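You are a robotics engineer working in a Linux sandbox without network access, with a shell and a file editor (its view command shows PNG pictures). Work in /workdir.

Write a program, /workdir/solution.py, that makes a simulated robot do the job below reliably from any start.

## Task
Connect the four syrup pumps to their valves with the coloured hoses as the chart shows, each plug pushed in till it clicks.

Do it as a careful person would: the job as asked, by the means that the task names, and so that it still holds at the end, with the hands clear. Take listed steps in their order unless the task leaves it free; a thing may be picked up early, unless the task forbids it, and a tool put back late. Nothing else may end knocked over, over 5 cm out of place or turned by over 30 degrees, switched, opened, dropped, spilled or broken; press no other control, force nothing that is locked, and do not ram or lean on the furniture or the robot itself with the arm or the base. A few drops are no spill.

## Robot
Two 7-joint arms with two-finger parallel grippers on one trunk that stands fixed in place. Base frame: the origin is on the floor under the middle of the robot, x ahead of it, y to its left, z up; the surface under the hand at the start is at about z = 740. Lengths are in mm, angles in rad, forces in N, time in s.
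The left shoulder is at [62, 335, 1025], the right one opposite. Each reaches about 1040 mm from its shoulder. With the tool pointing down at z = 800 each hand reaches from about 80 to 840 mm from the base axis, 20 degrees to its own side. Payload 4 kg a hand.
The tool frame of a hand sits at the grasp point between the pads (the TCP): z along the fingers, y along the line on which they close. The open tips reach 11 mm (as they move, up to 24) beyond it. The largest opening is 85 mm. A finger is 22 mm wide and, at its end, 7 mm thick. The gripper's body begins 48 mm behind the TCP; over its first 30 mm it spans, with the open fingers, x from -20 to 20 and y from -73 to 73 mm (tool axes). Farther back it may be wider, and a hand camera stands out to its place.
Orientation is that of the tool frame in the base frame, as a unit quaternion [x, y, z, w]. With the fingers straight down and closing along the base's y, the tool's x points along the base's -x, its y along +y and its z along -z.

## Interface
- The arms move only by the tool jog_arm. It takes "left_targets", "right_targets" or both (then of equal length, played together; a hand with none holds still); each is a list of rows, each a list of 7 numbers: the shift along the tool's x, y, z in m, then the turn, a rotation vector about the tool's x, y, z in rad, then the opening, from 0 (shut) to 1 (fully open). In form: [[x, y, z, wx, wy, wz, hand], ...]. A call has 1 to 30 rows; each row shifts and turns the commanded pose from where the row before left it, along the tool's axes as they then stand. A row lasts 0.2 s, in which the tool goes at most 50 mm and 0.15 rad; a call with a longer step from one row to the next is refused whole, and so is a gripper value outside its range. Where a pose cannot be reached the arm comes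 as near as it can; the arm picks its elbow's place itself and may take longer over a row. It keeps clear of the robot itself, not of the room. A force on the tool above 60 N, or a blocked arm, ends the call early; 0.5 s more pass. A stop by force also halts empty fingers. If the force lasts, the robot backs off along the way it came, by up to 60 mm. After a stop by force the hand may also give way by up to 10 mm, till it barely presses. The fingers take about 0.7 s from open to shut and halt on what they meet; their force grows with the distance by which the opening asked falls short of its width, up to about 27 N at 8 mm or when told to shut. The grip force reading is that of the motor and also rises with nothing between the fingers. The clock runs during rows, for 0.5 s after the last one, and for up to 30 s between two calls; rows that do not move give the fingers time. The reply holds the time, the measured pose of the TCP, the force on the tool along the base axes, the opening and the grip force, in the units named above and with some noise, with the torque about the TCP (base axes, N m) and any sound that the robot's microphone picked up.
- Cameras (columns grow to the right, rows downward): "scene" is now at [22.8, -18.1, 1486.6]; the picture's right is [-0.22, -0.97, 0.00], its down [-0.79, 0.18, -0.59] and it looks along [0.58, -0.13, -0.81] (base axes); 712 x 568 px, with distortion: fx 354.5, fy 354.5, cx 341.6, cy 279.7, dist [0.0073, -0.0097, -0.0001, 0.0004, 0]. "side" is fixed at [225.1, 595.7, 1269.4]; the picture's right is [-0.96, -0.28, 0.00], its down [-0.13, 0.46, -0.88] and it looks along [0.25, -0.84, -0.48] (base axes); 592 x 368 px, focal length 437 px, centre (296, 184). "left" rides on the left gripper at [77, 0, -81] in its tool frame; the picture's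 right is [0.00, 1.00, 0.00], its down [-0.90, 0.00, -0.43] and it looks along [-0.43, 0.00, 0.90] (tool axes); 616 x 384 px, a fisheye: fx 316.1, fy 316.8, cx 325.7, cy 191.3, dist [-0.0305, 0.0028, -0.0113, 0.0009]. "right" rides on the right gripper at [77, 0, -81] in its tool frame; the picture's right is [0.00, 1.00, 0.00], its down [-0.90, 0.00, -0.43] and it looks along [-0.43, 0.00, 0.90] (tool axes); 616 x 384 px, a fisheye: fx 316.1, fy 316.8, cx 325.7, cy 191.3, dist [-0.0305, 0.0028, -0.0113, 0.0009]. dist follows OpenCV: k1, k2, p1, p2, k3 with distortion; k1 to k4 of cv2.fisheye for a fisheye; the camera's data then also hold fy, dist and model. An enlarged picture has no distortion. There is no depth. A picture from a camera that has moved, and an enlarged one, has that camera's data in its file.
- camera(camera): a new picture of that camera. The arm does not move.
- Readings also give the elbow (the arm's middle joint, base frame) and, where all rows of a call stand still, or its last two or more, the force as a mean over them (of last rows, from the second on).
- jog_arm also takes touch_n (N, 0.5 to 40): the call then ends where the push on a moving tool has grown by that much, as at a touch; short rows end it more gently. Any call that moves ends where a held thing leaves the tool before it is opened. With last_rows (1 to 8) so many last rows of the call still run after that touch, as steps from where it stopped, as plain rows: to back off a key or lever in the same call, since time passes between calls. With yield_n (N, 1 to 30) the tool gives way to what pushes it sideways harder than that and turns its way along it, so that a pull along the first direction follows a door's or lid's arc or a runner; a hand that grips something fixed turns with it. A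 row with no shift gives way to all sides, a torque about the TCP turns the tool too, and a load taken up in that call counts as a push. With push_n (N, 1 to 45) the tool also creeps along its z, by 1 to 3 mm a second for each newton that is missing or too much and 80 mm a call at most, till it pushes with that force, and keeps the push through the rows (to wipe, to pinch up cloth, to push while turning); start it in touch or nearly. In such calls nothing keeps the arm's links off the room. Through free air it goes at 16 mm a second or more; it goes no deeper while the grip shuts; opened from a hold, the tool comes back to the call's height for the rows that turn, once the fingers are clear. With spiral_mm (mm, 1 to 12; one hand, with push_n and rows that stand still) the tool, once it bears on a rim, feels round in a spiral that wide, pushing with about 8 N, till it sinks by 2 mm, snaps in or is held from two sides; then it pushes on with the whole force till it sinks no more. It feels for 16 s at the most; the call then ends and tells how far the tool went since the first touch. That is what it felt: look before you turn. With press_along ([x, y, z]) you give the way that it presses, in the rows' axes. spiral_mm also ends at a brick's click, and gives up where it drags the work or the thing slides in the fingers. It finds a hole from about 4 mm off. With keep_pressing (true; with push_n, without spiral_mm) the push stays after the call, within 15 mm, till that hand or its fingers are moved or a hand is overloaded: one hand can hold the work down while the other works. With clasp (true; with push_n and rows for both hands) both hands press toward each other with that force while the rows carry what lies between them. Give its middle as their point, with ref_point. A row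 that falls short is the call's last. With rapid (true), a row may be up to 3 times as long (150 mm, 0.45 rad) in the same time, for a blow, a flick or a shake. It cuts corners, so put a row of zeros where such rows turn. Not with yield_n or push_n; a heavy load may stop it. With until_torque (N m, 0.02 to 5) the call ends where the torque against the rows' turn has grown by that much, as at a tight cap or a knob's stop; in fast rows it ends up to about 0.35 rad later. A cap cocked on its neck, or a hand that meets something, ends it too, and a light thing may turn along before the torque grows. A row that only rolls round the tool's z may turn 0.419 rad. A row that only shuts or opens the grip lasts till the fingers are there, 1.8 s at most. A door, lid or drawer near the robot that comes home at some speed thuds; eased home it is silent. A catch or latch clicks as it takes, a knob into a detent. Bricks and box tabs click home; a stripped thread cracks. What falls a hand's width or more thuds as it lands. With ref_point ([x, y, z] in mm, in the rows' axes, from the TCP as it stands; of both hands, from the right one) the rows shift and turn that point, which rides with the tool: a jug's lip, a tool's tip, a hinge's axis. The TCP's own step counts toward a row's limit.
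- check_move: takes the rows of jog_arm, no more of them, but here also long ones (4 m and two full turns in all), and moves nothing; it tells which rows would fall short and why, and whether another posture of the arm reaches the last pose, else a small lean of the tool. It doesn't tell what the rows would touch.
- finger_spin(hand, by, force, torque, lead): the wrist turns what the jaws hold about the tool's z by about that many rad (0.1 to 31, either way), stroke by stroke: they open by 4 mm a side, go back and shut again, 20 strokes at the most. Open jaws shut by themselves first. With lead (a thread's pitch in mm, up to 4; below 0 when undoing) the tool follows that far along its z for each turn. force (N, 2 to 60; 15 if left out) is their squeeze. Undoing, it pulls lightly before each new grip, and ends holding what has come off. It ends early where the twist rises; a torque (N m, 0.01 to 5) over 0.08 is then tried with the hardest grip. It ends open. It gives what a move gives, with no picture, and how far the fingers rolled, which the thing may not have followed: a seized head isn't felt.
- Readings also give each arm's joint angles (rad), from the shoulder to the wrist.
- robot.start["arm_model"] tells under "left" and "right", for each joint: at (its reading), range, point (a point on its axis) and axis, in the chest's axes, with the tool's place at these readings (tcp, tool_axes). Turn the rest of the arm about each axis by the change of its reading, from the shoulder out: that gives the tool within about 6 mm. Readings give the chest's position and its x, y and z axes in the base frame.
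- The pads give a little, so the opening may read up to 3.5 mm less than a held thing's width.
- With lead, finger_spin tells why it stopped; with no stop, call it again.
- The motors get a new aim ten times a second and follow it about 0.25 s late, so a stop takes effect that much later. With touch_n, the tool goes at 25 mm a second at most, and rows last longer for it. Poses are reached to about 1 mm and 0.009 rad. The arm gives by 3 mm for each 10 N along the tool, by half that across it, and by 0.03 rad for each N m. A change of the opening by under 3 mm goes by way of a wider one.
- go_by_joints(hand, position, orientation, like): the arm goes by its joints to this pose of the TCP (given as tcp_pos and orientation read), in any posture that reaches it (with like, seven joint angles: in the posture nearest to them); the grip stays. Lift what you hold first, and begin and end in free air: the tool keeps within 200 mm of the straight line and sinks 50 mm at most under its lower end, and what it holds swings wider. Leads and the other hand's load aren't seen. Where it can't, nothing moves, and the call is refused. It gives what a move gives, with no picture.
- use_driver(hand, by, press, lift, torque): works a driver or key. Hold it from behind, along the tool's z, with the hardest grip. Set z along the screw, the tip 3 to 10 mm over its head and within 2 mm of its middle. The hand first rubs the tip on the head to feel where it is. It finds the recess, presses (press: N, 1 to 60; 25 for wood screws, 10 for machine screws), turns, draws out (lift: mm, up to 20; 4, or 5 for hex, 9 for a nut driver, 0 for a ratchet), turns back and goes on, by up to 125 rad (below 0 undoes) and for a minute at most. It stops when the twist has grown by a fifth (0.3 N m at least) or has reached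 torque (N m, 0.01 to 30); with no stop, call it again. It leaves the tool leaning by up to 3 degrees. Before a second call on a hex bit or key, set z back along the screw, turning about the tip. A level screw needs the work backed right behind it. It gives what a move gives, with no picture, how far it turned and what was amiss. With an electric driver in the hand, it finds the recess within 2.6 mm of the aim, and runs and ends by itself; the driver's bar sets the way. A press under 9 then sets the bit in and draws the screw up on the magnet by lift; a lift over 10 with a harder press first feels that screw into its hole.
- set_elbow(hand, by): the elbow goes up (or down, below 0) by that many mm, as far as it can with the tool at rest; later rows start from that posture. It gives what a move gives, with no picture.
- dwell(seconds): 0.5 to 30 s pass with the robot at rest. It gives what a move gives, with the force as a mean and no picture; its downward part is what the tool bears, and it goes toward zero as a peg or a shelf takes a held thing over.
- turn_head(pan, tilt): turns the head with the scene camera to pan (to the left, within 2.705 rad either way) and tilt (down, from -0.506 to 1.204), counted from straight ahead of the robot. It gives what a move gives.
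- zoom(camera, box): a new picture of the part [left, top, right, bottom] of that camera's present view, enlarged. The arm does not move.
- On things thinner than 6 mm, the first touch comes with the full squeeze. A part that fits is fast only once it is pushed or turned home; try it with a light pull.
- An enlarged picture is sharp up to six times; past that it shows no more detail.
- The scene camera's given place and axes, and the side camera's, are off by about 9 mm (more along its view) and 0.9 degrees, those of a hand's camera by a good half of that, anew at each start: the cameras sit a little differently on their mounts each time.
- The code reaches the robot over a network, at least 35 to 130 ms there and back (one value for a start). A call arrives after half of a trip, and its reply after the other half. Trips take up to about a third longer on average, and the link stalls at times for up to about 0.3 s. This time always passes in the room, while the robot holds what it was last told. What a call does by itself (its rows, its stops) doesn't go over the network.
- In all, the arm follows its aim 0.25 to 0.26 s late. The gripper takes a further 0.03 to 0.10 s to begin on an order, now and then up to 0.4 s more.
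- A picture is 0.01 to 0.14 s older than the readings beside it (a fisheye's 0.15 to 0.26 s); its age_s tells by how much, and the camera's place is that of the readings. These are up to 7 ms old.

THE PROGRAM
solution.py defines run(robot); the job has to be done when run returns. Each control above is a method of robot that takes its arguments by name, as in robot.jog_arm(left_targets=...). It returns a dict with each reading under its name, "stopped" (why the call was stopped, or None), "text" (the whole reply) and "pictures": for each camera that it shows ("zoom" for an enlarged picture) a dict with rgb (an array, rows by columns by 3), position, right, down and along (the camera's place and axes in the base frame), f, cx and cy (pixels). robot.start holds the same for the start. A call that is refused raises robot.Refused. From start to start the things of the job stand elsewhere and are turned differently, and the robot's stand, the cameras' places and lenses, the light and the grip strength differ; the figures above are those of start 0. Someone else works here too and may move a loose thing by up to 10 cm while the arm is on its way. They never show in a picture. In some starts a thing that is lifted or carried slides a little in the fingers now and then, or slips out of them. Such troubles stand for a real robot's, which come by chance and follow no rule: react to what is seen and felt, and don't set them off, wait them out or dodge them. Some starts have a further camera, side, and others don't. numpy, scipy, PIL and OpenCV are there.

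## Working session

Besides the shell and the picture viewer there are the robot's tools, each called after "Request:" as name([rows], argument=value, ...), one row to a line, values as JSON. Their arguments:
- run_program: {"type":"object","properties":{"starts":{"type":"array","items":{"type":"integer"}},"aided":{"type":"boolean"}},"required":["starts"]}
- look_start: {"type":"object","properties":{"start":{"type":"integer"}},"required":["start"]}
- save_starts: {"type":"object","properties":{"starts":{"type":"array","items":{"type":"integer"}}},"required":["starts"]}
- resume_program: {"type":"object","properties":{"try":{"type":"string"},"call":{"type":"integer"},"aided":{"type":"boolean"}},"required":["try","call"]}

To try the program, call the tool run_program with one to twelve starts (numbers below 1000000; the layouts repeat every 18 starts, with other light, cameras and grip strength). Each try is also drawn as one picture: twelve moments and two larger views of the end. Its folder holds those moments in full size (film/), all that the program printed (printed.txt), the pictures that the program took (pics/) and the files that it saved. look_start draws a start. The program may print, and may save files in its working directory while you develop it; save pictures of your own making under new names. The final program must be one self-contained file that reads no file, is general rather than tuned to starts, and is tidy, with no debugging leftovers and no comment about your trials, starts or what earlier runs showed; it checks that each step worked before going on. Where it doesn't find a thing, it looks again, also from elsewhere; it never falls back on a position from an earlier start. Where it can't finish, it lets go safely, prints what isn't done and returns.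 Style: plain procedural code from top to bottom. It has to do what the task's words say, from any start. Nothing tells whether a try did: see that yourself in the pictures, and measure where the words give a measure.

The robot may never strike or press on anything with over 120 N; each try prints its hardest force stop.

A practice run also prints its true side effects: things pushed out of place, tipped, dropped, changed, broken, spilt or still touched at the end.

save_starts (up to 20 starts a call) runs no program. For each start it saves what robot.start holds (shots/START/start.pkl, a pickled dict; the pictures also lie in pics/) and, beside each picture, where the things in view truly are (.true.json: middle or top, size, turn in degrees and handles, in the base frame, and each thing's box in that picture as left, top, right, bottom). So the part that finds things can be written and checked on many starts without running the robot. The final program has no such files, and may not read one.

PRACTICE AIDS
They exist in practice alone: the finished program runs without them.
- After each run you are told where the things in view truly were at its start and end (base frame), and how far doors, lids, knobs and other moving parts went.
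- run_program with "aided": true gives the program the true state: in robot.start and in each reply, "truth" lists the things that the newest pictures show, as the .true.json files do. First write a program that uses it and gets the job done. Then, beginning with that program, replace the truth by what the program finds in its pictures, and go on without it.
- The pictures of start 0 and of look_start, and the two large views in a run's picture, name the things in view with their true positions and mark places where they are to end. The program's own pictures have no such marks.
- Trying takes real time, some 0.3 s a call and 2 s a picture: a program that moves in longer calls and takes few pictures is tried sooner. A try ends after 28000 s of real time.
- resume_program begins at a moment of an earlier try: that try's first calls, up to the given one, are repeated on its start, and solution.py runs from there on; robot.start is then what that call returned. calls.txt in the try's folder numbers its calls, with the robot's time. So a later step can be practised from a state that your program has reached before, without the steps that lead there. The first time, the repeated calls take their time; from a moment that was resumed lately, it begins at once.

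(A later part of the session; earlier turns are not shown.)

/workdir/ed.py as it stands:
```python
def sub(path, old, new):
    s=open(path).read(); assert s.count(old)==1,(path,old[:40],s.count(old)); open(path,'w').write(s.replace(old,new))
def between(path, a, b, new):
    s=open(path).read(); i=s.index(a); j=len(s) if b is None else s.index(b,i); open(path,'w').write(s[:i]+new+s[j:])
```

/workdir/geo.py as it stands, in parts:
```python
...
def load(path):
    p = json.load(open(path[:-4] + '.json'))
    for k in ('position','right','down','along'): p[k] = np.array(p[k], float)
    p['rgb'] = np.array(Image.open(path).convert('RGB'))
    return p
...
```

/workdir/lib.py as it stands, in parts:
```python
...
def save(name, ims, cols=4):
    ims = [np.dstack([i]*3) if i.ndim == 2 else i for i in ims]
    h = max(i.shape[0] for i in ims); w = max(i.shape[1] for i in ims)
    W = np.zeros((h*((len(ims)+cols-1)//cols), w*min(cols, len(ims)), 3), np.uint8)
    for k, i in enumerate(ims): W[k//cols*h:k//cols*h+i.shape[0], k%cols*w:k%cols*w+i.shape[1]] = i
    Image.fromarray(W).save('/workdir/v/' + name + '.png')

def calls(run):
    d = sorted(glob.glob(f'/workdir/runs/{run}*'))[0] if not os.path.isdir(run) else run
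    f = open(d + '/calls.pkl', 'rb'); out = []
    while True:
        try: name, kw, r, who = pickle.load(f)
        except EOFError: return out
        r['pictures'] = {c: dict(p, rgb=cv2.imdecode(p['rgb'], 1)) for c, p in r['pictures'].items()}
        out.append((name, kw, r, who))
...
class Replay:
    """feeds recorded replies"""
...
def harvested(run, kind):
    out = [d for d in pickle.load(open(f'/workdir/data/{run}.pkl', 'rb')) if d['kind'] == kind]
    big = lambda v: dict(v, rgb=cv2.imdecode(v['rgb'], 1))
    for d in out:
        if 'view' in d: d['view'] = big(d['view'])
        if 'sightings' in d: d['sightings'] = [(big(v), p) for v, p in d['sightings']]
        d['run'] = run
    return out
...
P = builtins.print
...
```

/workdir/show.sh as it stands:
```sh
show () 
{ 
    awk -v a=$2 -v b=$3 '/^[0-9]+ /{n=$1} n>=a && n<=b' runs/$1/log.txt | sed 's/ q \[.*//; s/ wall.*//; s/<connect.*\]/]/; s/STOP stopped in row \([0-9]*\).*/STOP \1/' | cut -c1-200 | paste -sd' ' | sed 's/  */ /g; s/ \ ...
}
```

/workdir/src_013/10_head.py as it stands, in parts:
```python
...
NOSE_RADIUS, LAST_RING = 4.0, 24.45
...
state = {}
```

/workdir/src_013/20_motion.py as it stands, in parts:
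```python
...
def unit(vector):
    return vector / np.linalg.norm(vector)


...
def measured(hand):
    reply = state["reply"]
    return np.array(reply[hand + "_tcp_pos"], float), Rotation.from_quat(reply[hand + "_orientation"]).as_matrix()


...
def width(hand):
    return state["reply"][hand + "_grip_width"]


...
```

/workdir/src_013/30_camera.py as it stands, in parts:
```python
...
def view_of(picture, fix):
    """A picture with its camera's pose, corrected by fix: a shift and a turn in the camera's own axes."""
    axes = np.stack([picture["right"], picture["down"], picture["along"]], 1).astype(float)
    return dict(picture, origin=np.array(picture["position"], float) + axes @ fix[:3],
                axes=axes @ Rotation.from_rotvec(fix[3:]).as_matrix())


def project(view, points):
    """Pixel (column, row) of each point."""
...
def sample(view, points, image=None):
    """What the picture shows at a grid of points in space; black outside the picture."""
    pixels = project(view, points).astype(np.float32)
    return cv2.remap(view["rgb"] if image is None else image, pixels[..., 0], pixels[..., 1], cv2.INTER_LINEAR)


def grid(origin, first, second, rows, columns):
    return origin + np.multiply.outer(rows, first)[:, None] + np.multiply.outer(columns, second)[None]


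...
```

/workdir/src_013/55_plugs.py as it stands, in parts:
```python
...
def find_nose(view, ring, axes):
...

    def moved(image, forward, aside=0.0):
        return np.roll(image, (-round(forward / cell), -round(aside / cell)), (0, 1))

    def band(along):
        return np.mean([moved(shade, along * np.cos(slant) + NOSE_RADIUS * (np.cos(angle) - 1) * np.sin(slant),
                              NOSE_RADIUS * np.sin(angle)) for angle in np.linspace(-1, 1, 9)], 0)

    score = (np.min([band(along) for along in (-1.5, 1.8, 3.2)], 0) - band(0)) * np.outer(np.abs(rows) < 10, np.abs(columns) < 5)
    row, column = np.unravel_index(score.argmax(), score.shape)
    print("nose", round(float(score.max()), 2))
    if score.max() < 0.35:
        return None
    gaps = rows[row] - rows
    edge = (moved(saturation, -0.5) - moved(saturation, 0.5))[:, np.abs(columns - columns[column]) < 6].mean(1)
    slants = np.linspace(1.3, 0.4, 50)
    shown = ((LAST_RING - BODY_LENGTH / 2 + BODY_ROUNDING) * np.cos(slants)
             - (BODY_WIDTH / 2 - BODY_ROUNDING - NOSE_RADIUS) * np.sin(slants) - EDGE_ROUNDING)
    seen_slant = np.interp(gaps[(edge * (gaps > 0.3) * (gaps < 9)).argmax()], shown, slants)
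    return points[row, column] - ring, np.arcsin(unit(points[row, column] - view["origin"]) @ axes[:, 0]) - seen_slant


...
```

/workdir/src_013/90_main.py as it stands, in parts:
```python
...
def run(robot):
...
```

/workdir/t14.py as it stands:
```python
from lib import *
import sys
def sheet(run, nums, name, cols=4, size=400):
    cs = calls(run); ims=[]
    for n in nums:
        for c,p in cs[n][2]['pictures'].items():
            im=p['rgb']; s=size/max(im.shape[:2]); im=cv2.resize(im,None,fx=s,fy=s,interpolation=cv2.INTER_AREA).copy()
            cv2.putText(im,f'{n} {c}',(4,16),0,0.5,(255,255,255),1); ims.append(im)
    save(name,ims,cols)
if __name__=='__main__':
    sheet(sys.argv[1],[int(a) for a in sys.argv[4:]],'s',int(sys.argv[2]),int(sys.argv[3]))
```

View /workdir/runs/013_start6/film.png

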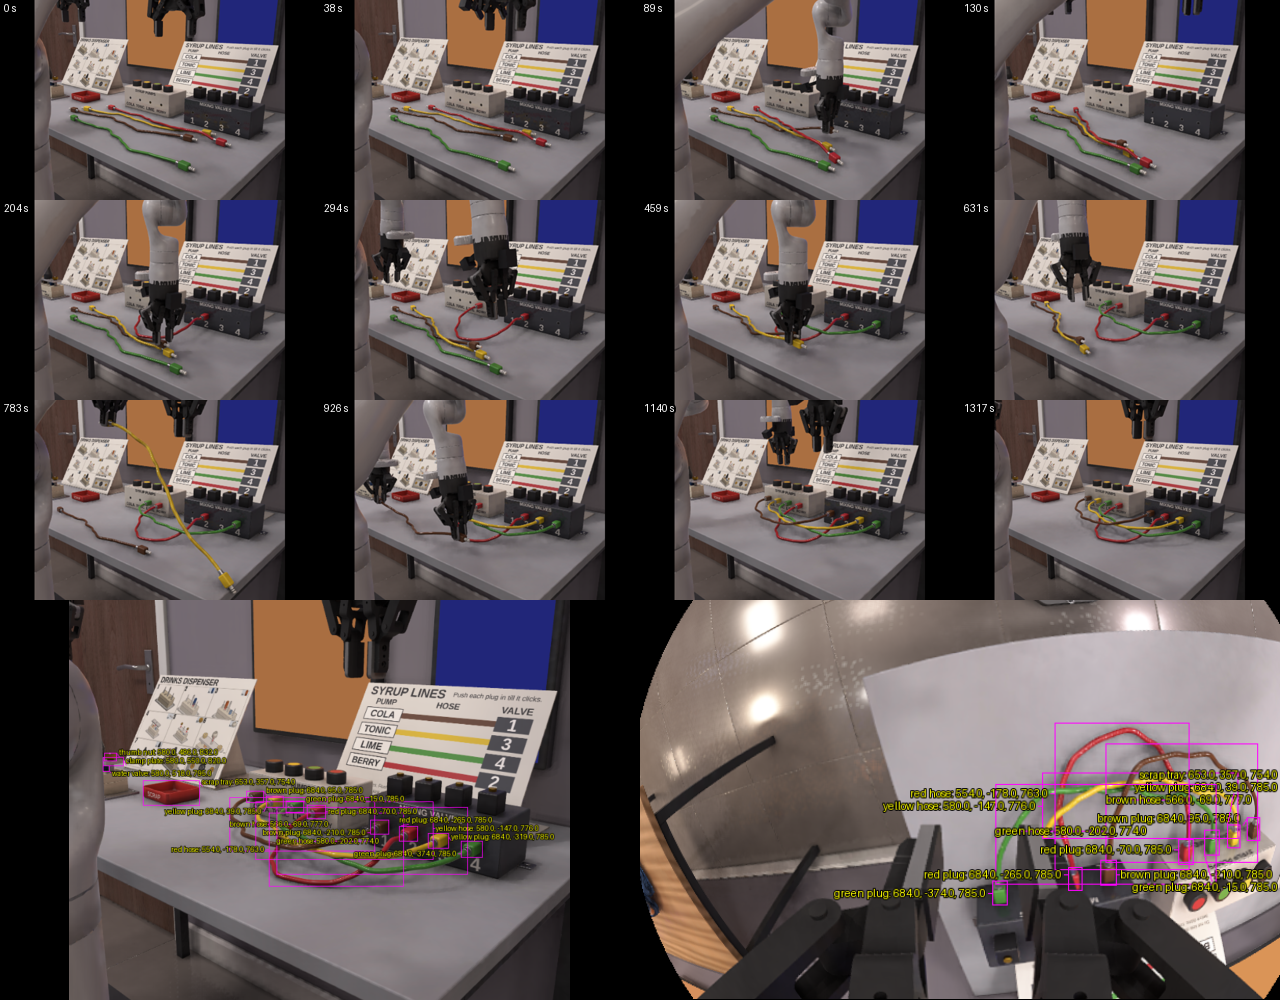

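```bash
cd /workdir; . ./show.sh; show 013_start3 66 109; grep -h '>> line up\|>> held\|! miss' runs/013_start3/log.txt | cut -c1-100
```

```text
66 jog_arm [move<take] {'touch_n': 4} 107.7 l [620.6, 147.7, 766.8] ylr 87 9 -0 F [0.7, 0.7, -0.2] w 29.7 g 0.0 >> take left yellow 0.7 [619.2 149.5 766.4 1.5 0.2 0. ]
67 jog_arm [set_grip<take] 109.1 l [620.5, 147.3, 765.9] ylr 87 9 0 F [0.4, 0.9, 0.5] w 18.1 g 40.8
68 zoom [look<inspect_held]} >> nose 1.0 >> held left tipped -0.5 slid 2.2 aside 0.3
69 jog_arm [move<take] 110.3 r [593.5, -313.7, 897.7] ylr -92 9 0 F [0.6, 0.0, -0.5] w 30.5 g 0.1
70 jog_arm [move<take] 111.9 r [593.7, -327.9, 821.0] ylr -92 9 0 F [-0.1, 0.3, -0.1] w 30.5 g 0.1
71 zoom [look<inspect_plug<take]}
72 jog_arm [move<take] 113.6 r [592.6, -327.9, 792.5] ylr -93 9 -0 F [0.9, 0.4, 0.0] w 30.5 g 0.0
73 jog_arm [move<take] {'touch_n': 4} 116.2 r [592.5, -333.9, 767.4] ylr -93 9 -0 F [-0.3, -0.1, 0.4] w 30.5 g 0.1 >> take right yellow 1.0 [ 592.6 -333.7 766.4 -1.6 0.2 0. ]
74 jog_arm [set_grip<take] 117.6 r [592.5, -333.9, 767.3] ylr -93 9 -0 F [-0.1, -0.4, 0.7] w 18.3 g 41.2
75 zoom [look<inspect_held]} >> nose 1.1 >> held right tipped -0.4 slid 0.1 aside 0.4
76 jog_arm [move<carry<bring_over] 119.1 l [620.1, 141.5, 801.3] ylr 87 9 -0 F [0.5, 0.8, 0.0] w 18.0 g 41.1 119.1 r [591.9, -327.1, 799.7] ylr -93 9 -0 F [0.8, -0.7, -0.8] w 18.3 g 41.0
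77 jog_arm [move<carry<bring_over] 120.7 l [590.5, 141.0, 891.2] ylr 87 9 0 F [-0.3, 0.8, -0.1] w 18.0 g 41.1 120.7 r [561.0, -326.2, 891.3] ylr -93 9 -0 F [-0.4, -0.3, 0.0] w 18.3 g 41.0
78 jog_arm [move<carry<bring_over] 124.1 l [610.6, 89.2, 881.0] ylr -0 10 0 F [-0.9, -0.8, 0.2] w 18.4 g 41.0 124.1 r [618.9, -271.1, 883.2] ylr -0 9 0 F [0.1, -0.4, -0.4] w 18.3 g 40.4
79 jog_arm [move<carry<bring_over] 126.1 l [629.1, 90.4, 801.9] ylr -0 10 0 F [-0.5, -0.5, -1.0] w 18.4 g 41.0 126.1 r [638.8, -271.0, 803.1] ylr -0 9 0 F [0.2, 0.4, 0.1] w 18.3 g 41.3
80 zoom [look<inspect_held<line_up<push_in] {'camera': 'left', 'box': [278, 293, 372, 351]} >> nose 1.13 >> held left tipped 0.8 slid -0.5 aside 0.5 >> line up left [-0. -0.3 0.5] -0.8
81 jog_arm [move<line_up<push_in<plug_in] 127.7 l [640.3, 89.7, 802.8] ylr 0 9 -0 F [0.0, -1.0, 0.4] w 17.8 g 40.9
82 jog_arm [move<slide<push_in<plug_in] {'touch_n': 6} 130.1 l [652.7, 89.8, 802.0] ylr 0 9 0 F [-3.6, -0.7, -0.8] w 17.8 g 41.0
83 jog_arm [move<slide<press_home<push_in] {'touch_n': 24} 132.3 l [662.5, 89.6, 802.0] ylr 0 8 0 F [-9.9, 1.5, 2.0] w 17.8 g 41.1 HEARD snap >> push left yellow [16.9 -0.8 -0.8] snap [-9.9 1.5 2. ]
84 jog_arm [move<slide<press_home<push_in] 133.7 l [662.4, 89.7, 801.8] ylr 0 9 -0 F [-1.4, -0.5, -0.4] w 17.8 g 40.9
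85 jog_arm [move<slide<press_home<push_in] {'touch_n': 3} 135.2 l [662.4, 89.7, 801.8] ylr -0 9 0 F [-0.5, -1.0, 0.0] w 17.8 g 41.1 STOP 4
86 jog_arm [move<slide<press_home<push_in] 136.2 l [662.4, 89.7, 801.7] ylr -0 9 0 F [1.7, -1.6, -0.8] w 17.8 g 40.7 >> pull True snap
87 zoom [look<inspect_held<line_up<push_in] {'camera': 'right', 'box': [275, 279, 373, 342]} >> nose 0.86 >> held right tipped -9.8 slid 1.5 aside 0.8 >> line up right [ 0. 0.3 -0.5] -0.5
88 jog_arm [move<line_up<push_in<plug_in] 137.5 r [645.6, -271.2, 799.8] ylr -0 19 0 F [-0.1, 0.1, -0.4] w 18.3 g 40.8
89 jog_arm [move<slide<push_in<plug_in] {'touch_n': 6} 139.3 r [650.1, -269.7, 799.6] ylr -0 19 0 F [-1.1, 0.2, -1.2] w 18.3 g 40.9 STOP 6
90 jog_arm [feel_for_socket<push_in<plug_in] {'push_n': 12, 'spiral_mm': 6} 146.9 r [659.5, -269.5, 798.1] ylr -0 17 1 F [-1.6, 0.4, 0.2] w 18.3 g 40.5 STOP 3 ['the right tool went since the first touch: [9.2, 0.0, -1.9]']
91 jog_arm [move<feel_for_socket<push_in<plug_in] 147.9 r [658.8, -269.6, 797.0] ylr -0 19 0 F [-1.2, 0.0, 1.6] w 18.3 g 40.6
92 jog_arm [move<slide<press_home<push_in] {'touch_n': 24} 150.1 r [659.7, -269.6, 797.3] ylr -0 19 -0 F [-22.9, -0.2, 9.1] w 18.3 g 40.9 >> push right yellow [ 9.6 -0.7 -3.5] [-22.9 -0.2 9.1]
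93 zoom [look<learn_from_miss<push_in<plug_in] {'camera': 'right', 'box': [276, 282, 372, 321]} >> nose 0.98 >> ! miss on -10.6
94 jog_arm [move<slide<push_in<plug_in] 152.4 r [642.8, -269.9, 796.0] ylr -0 20 -0 F [0.7, 0.7, 0.1] w 18.3 g 40.5
95 zoom [look<inspect_held<line_up<push_in] {'camera': 'right', 'box': [271, 281, 376, 335]} >> nose 1.06 >> held right tipped 9.3 slid -1.0 aside 0.7 >> line up right [ 0. 0.2 -0. ] -0.5
96 jog_arm [move<line_up<push_in<plug_in] 154.0 r [652.9, -269.5, 800.5] ylr -0 10 -0 F [-10.6, -0.5, 7.5] w 18.3 g 40.9
97 jog_arm [move<slide<push_in<plug_in] {'touch_n': 6} 155.2 r [652.8, -269.2, 801.2] ylr -0 10 -0 F [-1.7, -0.3, 1.4] w 18.3 g 40.8 STOP 3
98 jog_arm [feel_for_socket<push_in<plug_in] {'push_n': 12, 'spiral_mm': 6} 158.7 r [664.1, -269.2, 803.7] ylr -0 8 -0 F [-0.3, -0.3, 0.8] w 18.3 g 41.0 STOP 3 ['the right tool went since the first touch: [10.9, 0.0, 2.3]']
99 jog_arm [move<feel_for_socket<push_in<plug_in] 159.7 r [663.7, -269.7, 802.9] ylr -0 10 -0 F [-0.6, 0.5, -1.7] w 18.3 g 40.7
100 jog_arm [move<slide<press_home<push_in] {'touch_n': 24} 162.3 r [668.2, -269.3, 803.0] ylr -0 9 -0 F [-1.3, 0.1, -0.9] w 18.3 g 40.6 STOP 10 HEARD snap >> push right yellow [ 6.1 -0.5 5.8] snap [-1.3 0.1 -0.9]
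101 jog_arm [move<slide<press_home<push_in] 163.3 r [668.1, -269.6, 802.9] ylr 0 10 -0 F [-1.1, -0.5, -1.4] w 18.3 g 40.8
102 jog_arm [move<slide<press_home<push_in] {'touch_n': 3} 164.7 r [668.1, -269.6, 802.9] ylr 0 10 -0 F [0.0, -0.6, 0.3] w 18.3 g 41.2 STOP 4
103 jog_arm [move<slide<press_home<push_in] 165.7 r [668.1, -269.5, 802.9] ylr -0 10 -0 F [-2.3, -1.1, 0.6] w 18.3 g 40.7 >> pull True snap
104 jog_arm [let_go<plug_in] 167.0 l [662.4, 89.8, 801.8] ylr 0 9 0 F [-0.7, 0.4, -0.8] w 27.5 g 0.0 167.0 r [668.4, -268.6, 802.1] ylr -0 10 -0 F [0.4, -0.3, 0.0] w 28.8 g 0.1
105 jog_arm [move<let_go<plug_in] 168.6 l [657.5, 90.3, 832.3] ylr 0 9 0 F [0.6, 0.1, -0.5] w 27.5 g 0.1 168.6 r [663.9, -269.3, 832.2] ylr -0 10 0 F [0.0, -0.1, -0.8] w 28.8 g 0.0
106 jog_arm [move<let_go<plug_in] 170.0 l [642.5, 90.1, 927.5] ylr 0 9 -0 F [0.2, 0.3, -0.3] w 27.5 g 0.0 170.0 r [644.5, -269.0, 927.6] ylr 0 10 -0 F [0.5, -0.1, -0.5] w 28.8 g 0.0
107 jog_arm [move<survey<do_job] 172.4 l [459.5, 60.1, 1171.2] ylr 3 0 -0 F [-0.5, -0.3, -0.7] w 27.5 g 0.2 172.4 r [461.2, -237.5, 1172.5] ylr -3 0 0 F [-0.3, 0.4, 0.0] w 28.8 g 0.1
108 zoom [look<survey<do_job] {'camera': 'left', 'box': [219, 19, 509, 247]}
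109 zoom [look<survey<do_job] {'camera': 'right', 'box': [172, 18, 429, 248]} >> choices ('brown', 'red', 'green') []
>> held left tipped -0.5 slid 2.2 aside 0.3
>> held right tipped -0.4 slid 0.1 aside 0.4
>> held left tipped 0.8 slid -0.5 aside 0.5
>> line up left [-0.  -0.3  0.5] -0.8
>> held right tipped -9.8 slid 1.5 aside 0.8
>> line up right [ 0.   0.3 -0.5] -0.5
>> ! miss on -10.6
>> held right tipped 9.3 slid -1.0 aside 0.7
>> line up right [ 0.   0.2 -0. ] -0.5
>> held left tipped -8.1 slid 1.2 aside -0.2
>> held right tipped 1.9 slid -0.4 aside 0.3
>> held left tipped -0.1 slid 0.1 aside -0.0
>> line up left [-0.  -0.3  0.9] -0.3
>> held right tipped -10.7 slid 1.1 aside 0.8
>> line up right [ 0.   0.2 -1.1] -0.6
>> ! miss on -11.5
>> held right tipped -1.9 slid -1.1 aside 1.1
>> line up right None 0.0
>> ! miss on 1.7
>> held right tipped 9.3 slid 0.4 aside 0.6
>> line up right [ 0.   0.1 -0.3] -0.5
>> held left tipped -1.4 slid 1.2 aside -0.4
>> held right tipped 0.5 slid -1.2 aside 0.2
>> held left tipped 1.3 slid -0.6 aside -0.0
>> line up left [-0.  -0.1  0.3] -0.1
>> held right tipped -11.1 slid 1.6 aside 0.4
>> line up right [ 0.   0.1 -0.8] -0.3
>> ! miss on -9.4
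>> held right tipped 9.8 slid -0.9 aside 0.9
>> line up right [0.  0.4 0.1] -0.5
>> held left tipped -0.9 slid 0.6 aside -0.3
>> held right tipped 0.3 slid -0.4 aside 0.1
>> held left tipped 1.7 slid -0.6 aside -0.1
>> line up left [-0.  -0.2  0.2] -0.1
>> held right tipped -9.8 slid 1.5 aside 1.0
>> line up right [ 0.   0.2 -0.6] -0.8
>> ! miss on -10.1
>> held right tipped 8.9 slid -1.2 aside 0.5
>> line up right [-0.  -0.1 -0.4] -0.6
```

```bash
cd /workdir; cat lib.py; cat harvest.py; python3 t14.py 013_start3 3 500 75 80 87 93 95 68
```

```text
import glob, json, pickle, os, sys
exec(''.join(open(f).read() for f in sorted(glob.glob('/workdir/src/[0-9]*.py'))))
from PIL import Image
np.set_printoptions(precision=2, suppress=True, linewidth=170)
def loadpic(path):
    p = json.load(open(path[:-4] + '.json')); p['rgb'] = np.array(Image.open(path).convert('RGB')); return p
def save(name, ims, cols=4):
    ims = [np.dstack([i]*3) if i.ndim == 2 else i for i in ims]
    h = max(i.shape[0] for i in ims); w = max(i.shape[1] for i in ims)
    W = np.zeros((h*((len(ims)+cols-1)//cols), w*min(cols, len(ims)), 3), np.uint8)
    for k, i in enumerate(ims): W[k//cols*h:k//cols*h+i.shape[0], k%cols*w:k%cols*w+i.shape[1]] = i
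    Image.fromarray(W).save('/workdir/v/' + name + '.png')

def calls(run):
    d = sorted(glob.glob(f'/workdir/runs/{run}*'))[0] if not os.path.isdir(run) else run
    f = open(d + '/calls.pkl', 'rb'); out = []
    while True:
        try: name, kw, r, who = pickle.load(f)
        except EOFError: return out
        r['pictures'] = {c: dict(p, rgb=cv2.imdecode(p['rgb'], 1)) for c, p in r['pictures'].items()}
        out.append((name, kw, r, who))
PAL={'brown':(120,70,30),'yellow':(230,210,0),'green':(0,160,0),'red':(230,0,0)}
def draw():
    im=np.full(MAP_SHAPE+(3,),200,np.uint8)
    for c,m in state['map'].items(): im[m>0]=PAL[c]
    return im
def px(p): q=bench_local(np.array(p[:3]))[:2]-MAP_CORNER; return int(round(q[1])),int(round(q[0]))
class Stop(Exception): pass
class Replay:
    """feeds recorded replies"""
    class Refused(Exception): pass
    def __init__(s,cs,until): s.cs=cs; s.start=cs[0][2]; s.n=0; s.until=until
    def __getattr__(s,name):
        def call(**kw):
            s.n+=1
            if s.n>s.until: raise Stop
            assert s.cs[s.n][0]==name,(s.n,name,s.cs[s.n][0],s.cs[s.n][3])
            return s.cs[s.n][2]
        return call
def replay(cs,until):
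    try: run(Replay(cs,until))
    except Stop: pass
def harvested(run, kind):
    out = [d for d in pickle.load(open(f'/workdir/data/{run}.pkl', 'rb')) if d['kind'] == kind]
    big = lambda v: dict(v, rgb=cv2.imdecode(v['rgb'], 1))
    for d in out:
        if 'view' in d: d['view'] = big(d['view'])
        if 'sightings' in d: d['sightings'] = [(big(v), p) for v, p in d['sightings']]
        d['run'] = run
    return out
import builtins
P = builtins.print
def print(*a): pass
import sys, copy, builtins, glob, pickle
run_name = sys.argv[1]
exec(open('lib.py').read().replace('/workdir/src/', '/workdir/%s/' % sys.argv[2]))
cs = calls(run_name); rp = Replay(cs, len(cs) - 1); out = []
def small(view): return dict(view, rgb=cv2.imencode('.png', view['rgb'])[1])
def snap(): return copy.deepcopy({k: v for k, v in state.items() if k not in ('reply', 'lens')})
_fn = find_nose
def find_nose(view, colour, grey, middle, axes):
    hand = cs[rp.n][1]['camera']
    out.append(dict(kind='held', n=rp.n, hand=hand, colour=colour, grey=grey, middle=middle, axes=axes, view=small(view), tool=measured(hand), who=cs[rp.n][3], socket=socket_of(colour, hand), box=state['box'][hand], width=width(hand)))
    return _fn(view, colour, grey, middle, axes)
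_ns = next_step
def next_step():
    out.append(dict(kind='plan', n=rp.n, state=snap())); return _ns()
_fb = fit_box
def fit_box(sightings, box):
    out.append(dict(kind='box', n=rp.n, sightings=[(small(v), p) for v, p in sightings], box=box)); return _fb(sightings, box)
_fp = fit_plug
def fit_plug(view, colour, middle, axes, slack):
    r = _fp(view, colour, middle, axes, slack)
    out.append(dict(kind='lying', n=rp.n, view=small(view), colour=colour, middle=middle, axes=axes, result=r, who=cs[rp.n][3])); return r
def print(*a): pass
try: run(rp)
except (Stop, AssertionError) as e: builtins.print(run_name, 'stopped', e)
pickle.dump(out, open(f'data/{run_name}.pkl', 'wb'))
```

View /workdir/v/s.png

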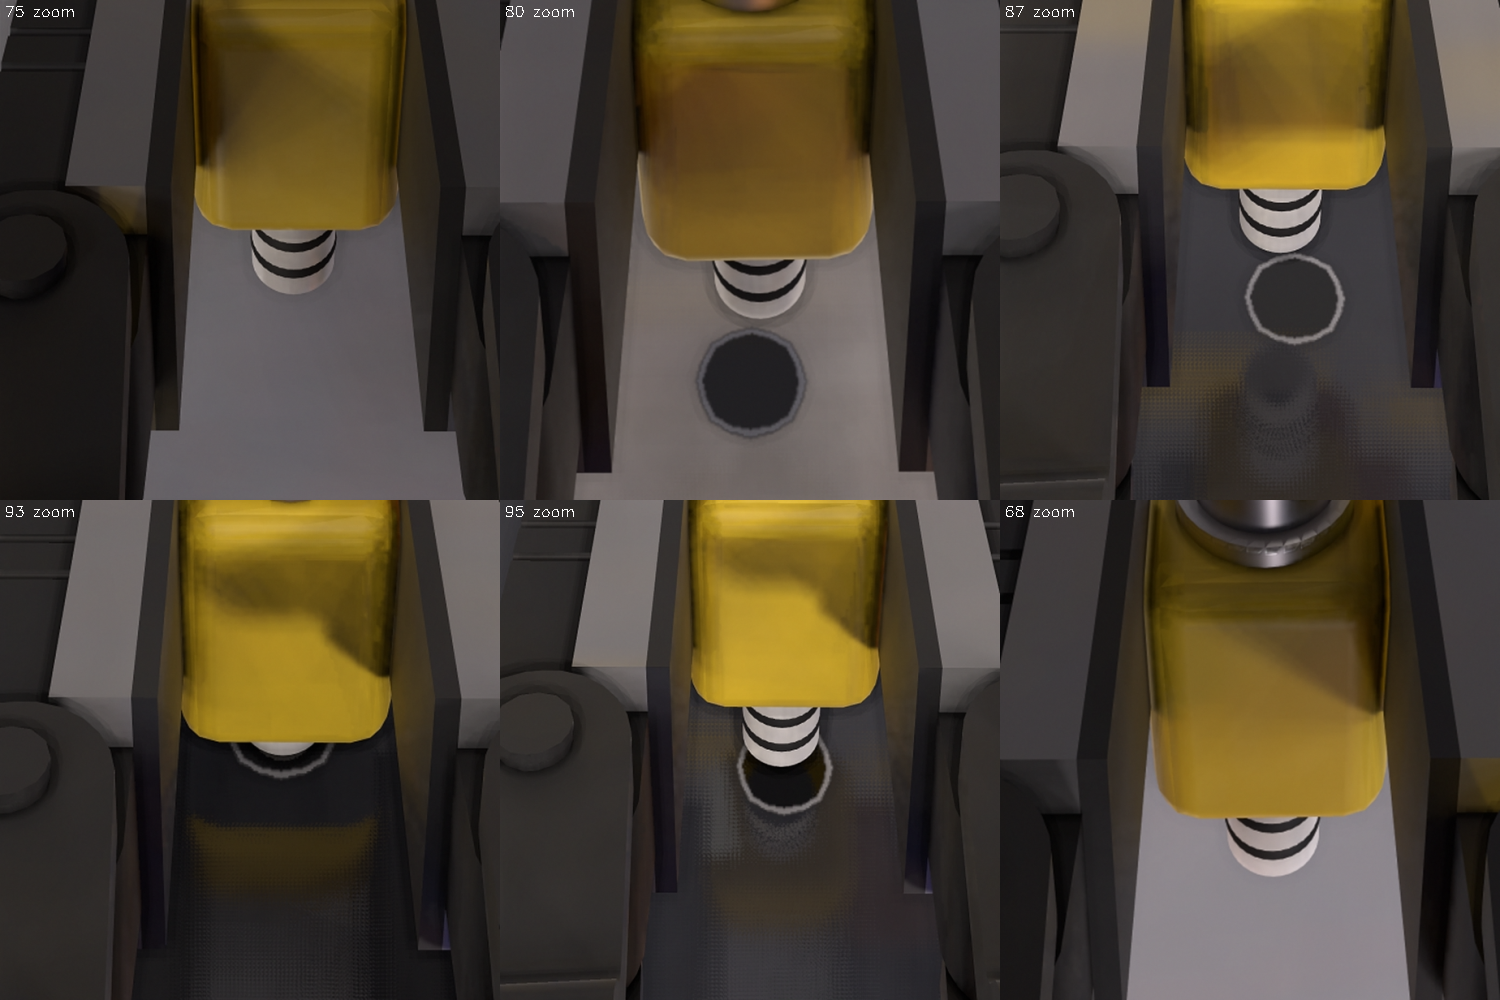

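```bash
cd /workdir; cat > harvest.py <<'EOF'
import sys, copy, builtins, glob, pickle
run_name = sys.argv[1]
exec(open('lib.py').read().replace('/workdir/src/', '/workdir/%s/' % sys.argv[2]))
cs = calls(run_name); rp = Replay(cs, len(cs) - 1); out = []
def small(view): return dict(view, rgb=cv2.imencode('.png', view['rgb'])[1])
def snap(): return copy.deepcopy({k: v for k, v in state.items() if k not in ('reply', 'lens')})
_fn = find_nose
def find_nose(view, ring, axes):
    hand = cs[rp.n][1]['camera']
    out.append(dict(kind='held', n=rp.n, hand=hand, ring=ring, axes=axes, view=small(view), tool=measured(hand), who=cs[rp.n][3], width=width(hand), held=copy.deepcopy(state['held'][hand])))
    return _fn(view, ring, axes)
_ns = next_step
def next_step():
    out.append(dict(kind='plan', n=rp.n, state=snap())); return _ns()
_gs = gaps_at_sockets
def gaps_at_sockets(robot, hand):
    r = _gs(robot, hand)
    out.append(dict(kind='gaps', n=rp.n, hand=hand, view=small(view_of(cs[rp.n][2]['pictures']['zoom'], state['fix'][hand])), state=snap(), result=r)); return r
_fp = fit_plug
def fit_plug(view, colour, plug):
    r = _fp(view, colour, plug)
    out.append(dict(kind='lying', n=rp.n, view=small(view), colour=colour, plug=plug, result=r, who=cs[rp.n][3])); return r
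def print(*a): pass
try: run(rp)
except (Stop, AssertionError) as e: builtins.print(run_name, 'stopped', e)
pickle.dump(out, open(f'data/{run_name}.pkl', 'wb'))
EOF
(python3 harvest.py 013_start2 src_013; python3 harvest.py 013_start6 src_013) & (python3 harvest.py 013_start3 src_013; python3 harvest.py 013_start9 src_013); wait; ls -la data | tail -8; python3 -c "
import pickle
d=pickle.load(open('/workdir/data/held.pkl','rb')); print(len(d), d[0].keys())"
```

```text
-rw-r--r--  1 agent agent  28685366 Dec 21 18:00 012_start8.pkl
-rw-r--r--  1 agent agent  41557759 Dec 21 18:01 012_start9.pkl
-rw-r--r--  1 agent agent  29681561 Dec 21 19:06 013_start2.pkl
-rw-r--r--  1 agent agent  36568315 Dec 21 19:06 013_start3.pkl
-rw-r--r--  1 agent agent 118637986 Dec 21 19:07 013_start6.pkl
-rw-r--r--  1 agent agent  71848935 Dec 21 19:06 013_start9.pkl
-rw-r--r--  1 agent agent  78261082 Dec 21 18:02 held.pkl
-rw-r--r--  1 agent agent  99827847 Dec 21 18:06 lying.pkl
178 dict_keys(['kind', 'n', 'hand', 'colour', 'grey', 'middle', 'axes', 'view', 'tool', 'who', 'socket', 'box', 'width', 'run'])
```

```bash
cd /workdir; cat > t30.py <<'EOF'
from lib import *
H=[]
for r in ('013_start2','013_start3','013_start6','013_start9'):
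    H+=harvested(r,'held')
old=pickle.load(open('data/held.pkl','rb'))
for d in old:
    if d['view']['rgb'].ndim<3: d['view']=dict(d['view'],rgb=cv2.imdecode(d['view']['rgb'],1))
    d['ring']=d['middle']+d['axes']@[LAST_RING,0,NOSE_RADIUS]
out=[]
for d in H+old:
    view,ring,axes=d['view'],d['ring'],d['axes']
    sight=unit(ring-view['origin']); ahead=unit(np.cross(sight,axes[:,1]))
    # keep a crop only
    c=project(view,ring); s=view['f']/np.linalg.norm(ring-view['origin'])
    x0,y0=np.maximum((c-27*s).astype(int),0); x1,y1=(c+27*s).astype(int)
    v=dict(view,rgb=view['rgb'][y0:y1,x0:x1].copy(),cx=view['cx']-x0,cy=view['cy']-y0)
    out.append(dict(run=d['run'],n=d['n'],hand=d['hand'],who=d['who'],view=v,ring=ring,axes=axes))
pickle.dump(out,open('data/noses.pkl','wb'))
P(len(H),len(out))
EOF
python3 t30.py; cat > t31.py <<'EOF'
from lib import *
D=pickle.load(open('data/noses.pkl','rb'))
sel=eval(sys.argv[1]); ims=[]
for k in sel:
    d=D[k]; view,ring,axes=d['view'],d['ring'],d['axes']
    sight=unit(ring-view['origin']); ahead=unit(np.cross(sight,axes[:,1]))
    im=sample(view,grid(ring,ahead,axes[:,1],np.arange(-12,13,0.2),np.arange(-10,10,0.2))).copy()
    r=find_nose(view,ring,axes)
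    if r is not None:
        cv2.circle(im,(int((r[0]@axes[:,1]+10)*5),int((r[0]@ahead+12)*5)),2,(255,0,255),-1)
    cv2.putText(im,f"{k} {'-' if r is None else int(round(np.degrees(r[1])))}{'m' if 'miss' in d['who'] else ''}",(2,12),0,0.4,(0,255,255),1); ims.append(im)
save('s',ims,15)
EOF
python3 t31.py "range(0,135)"
```

```text
119 297
```

View /workdir/v/s.png

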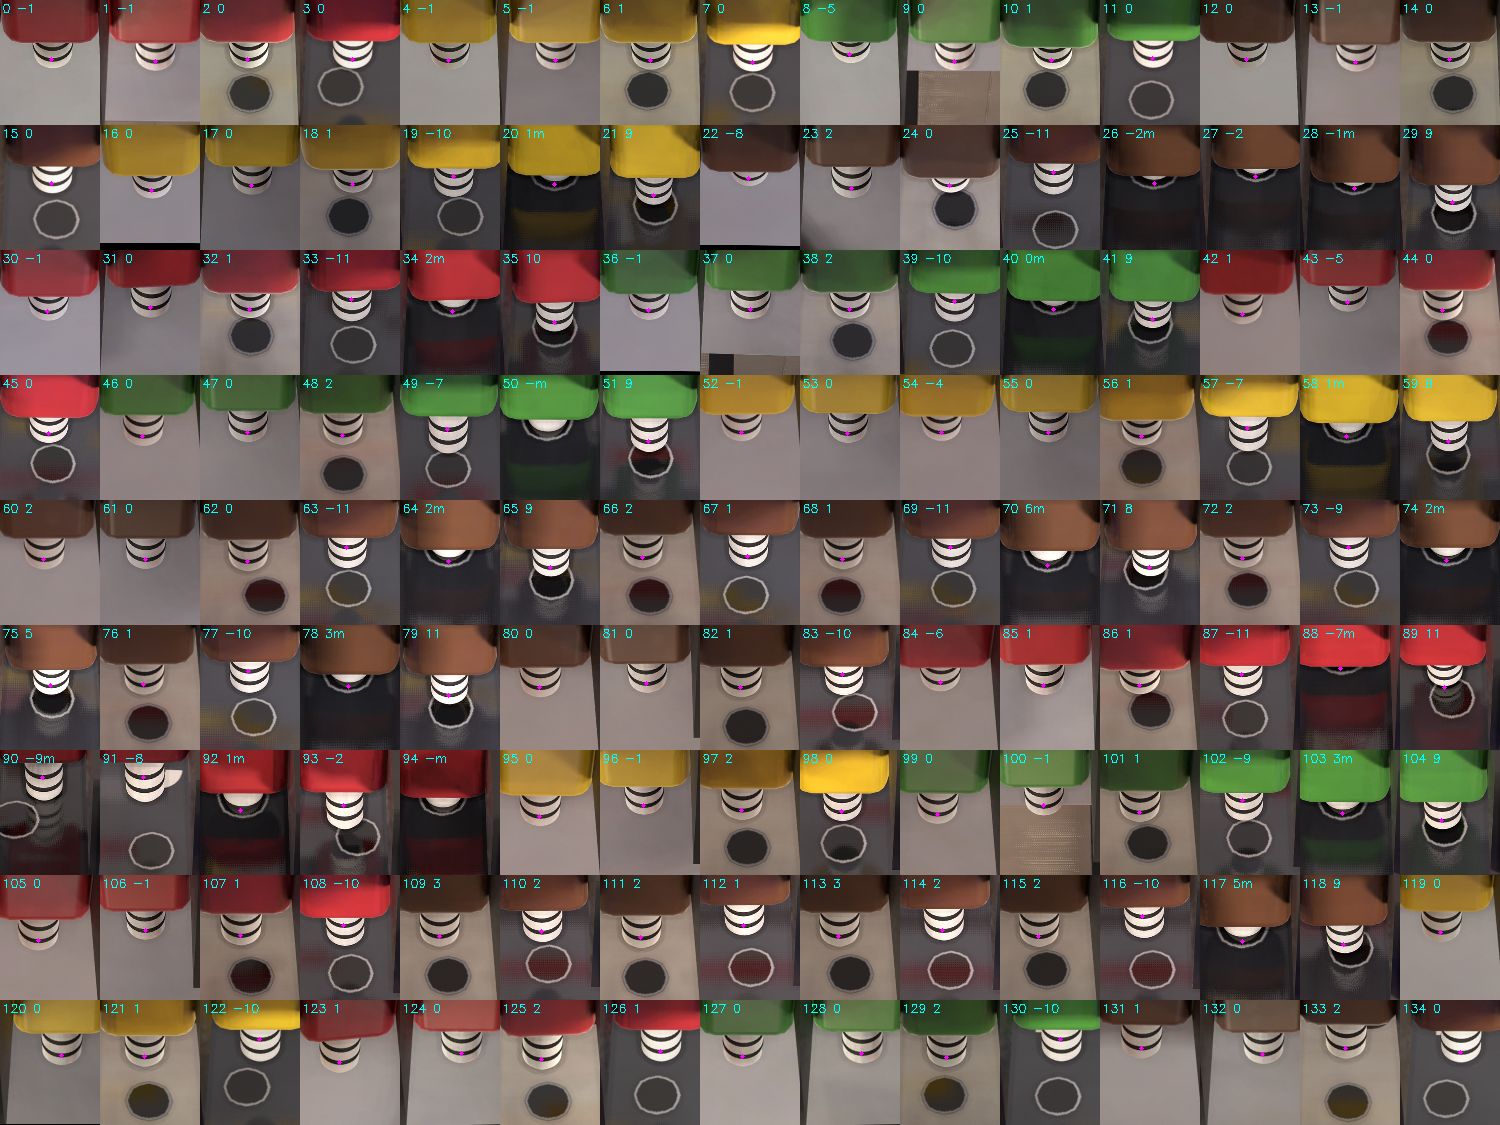

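```bash
cd /workdir; python3 - <<'EOF'
from ed import *
sub('src/55_plugs.py','''    score = (np.min([band(along) for along in (-1.5, 1.8, 3.2)], 0) - band(0)) * np.outer(np.abs(rows) < 10, np.abs(columns) < 5)
    row, column = np.unravel_index(score.argmax(), score.shape)
    print("nose", round(float(score.max()), 2))
    if score.max() < 0.35:
        return None
''','''    light = np.array([band(along) for along in (-1.5, 1.5, 2.2, 2.9)])
    score = (light.min(0) - band(0) - 0.6 * np.ptp(light, axis=0)) * np.outer(np.abs(rows) < 10, np.abs(columns) < 5)
    print("nose", round(float(score.max()), 2))
    if score.max() < 0.3:
        return None
    row, column = np.argwhere((score == ndimage.maximum_filter(score, (25, 60))) & (score > 0.5 * score.max()))[-1]
    state["dbg"] = score[row, column], score.max()
''')
EOF
sed -i "s/{'m' if 'miss' in d\['who'\] else ''}\",(2,12),0,0.4,(0,255,255),1)/{'m' if 'miss' in d['who'] else ''}\",(2,12),0,0.4,(0,255,255),1); cv2.putText(im,'%.2f %.2f'%state.pop('dbg',(0,0)),(2,120),0,0.4,(0,255,255),1)/" t31.py; python3 t31.py "range(0,150)"; cp v/s.png v/s1.png;  python3 t31.py "range(150,297)"
```

```text
(no output)
```

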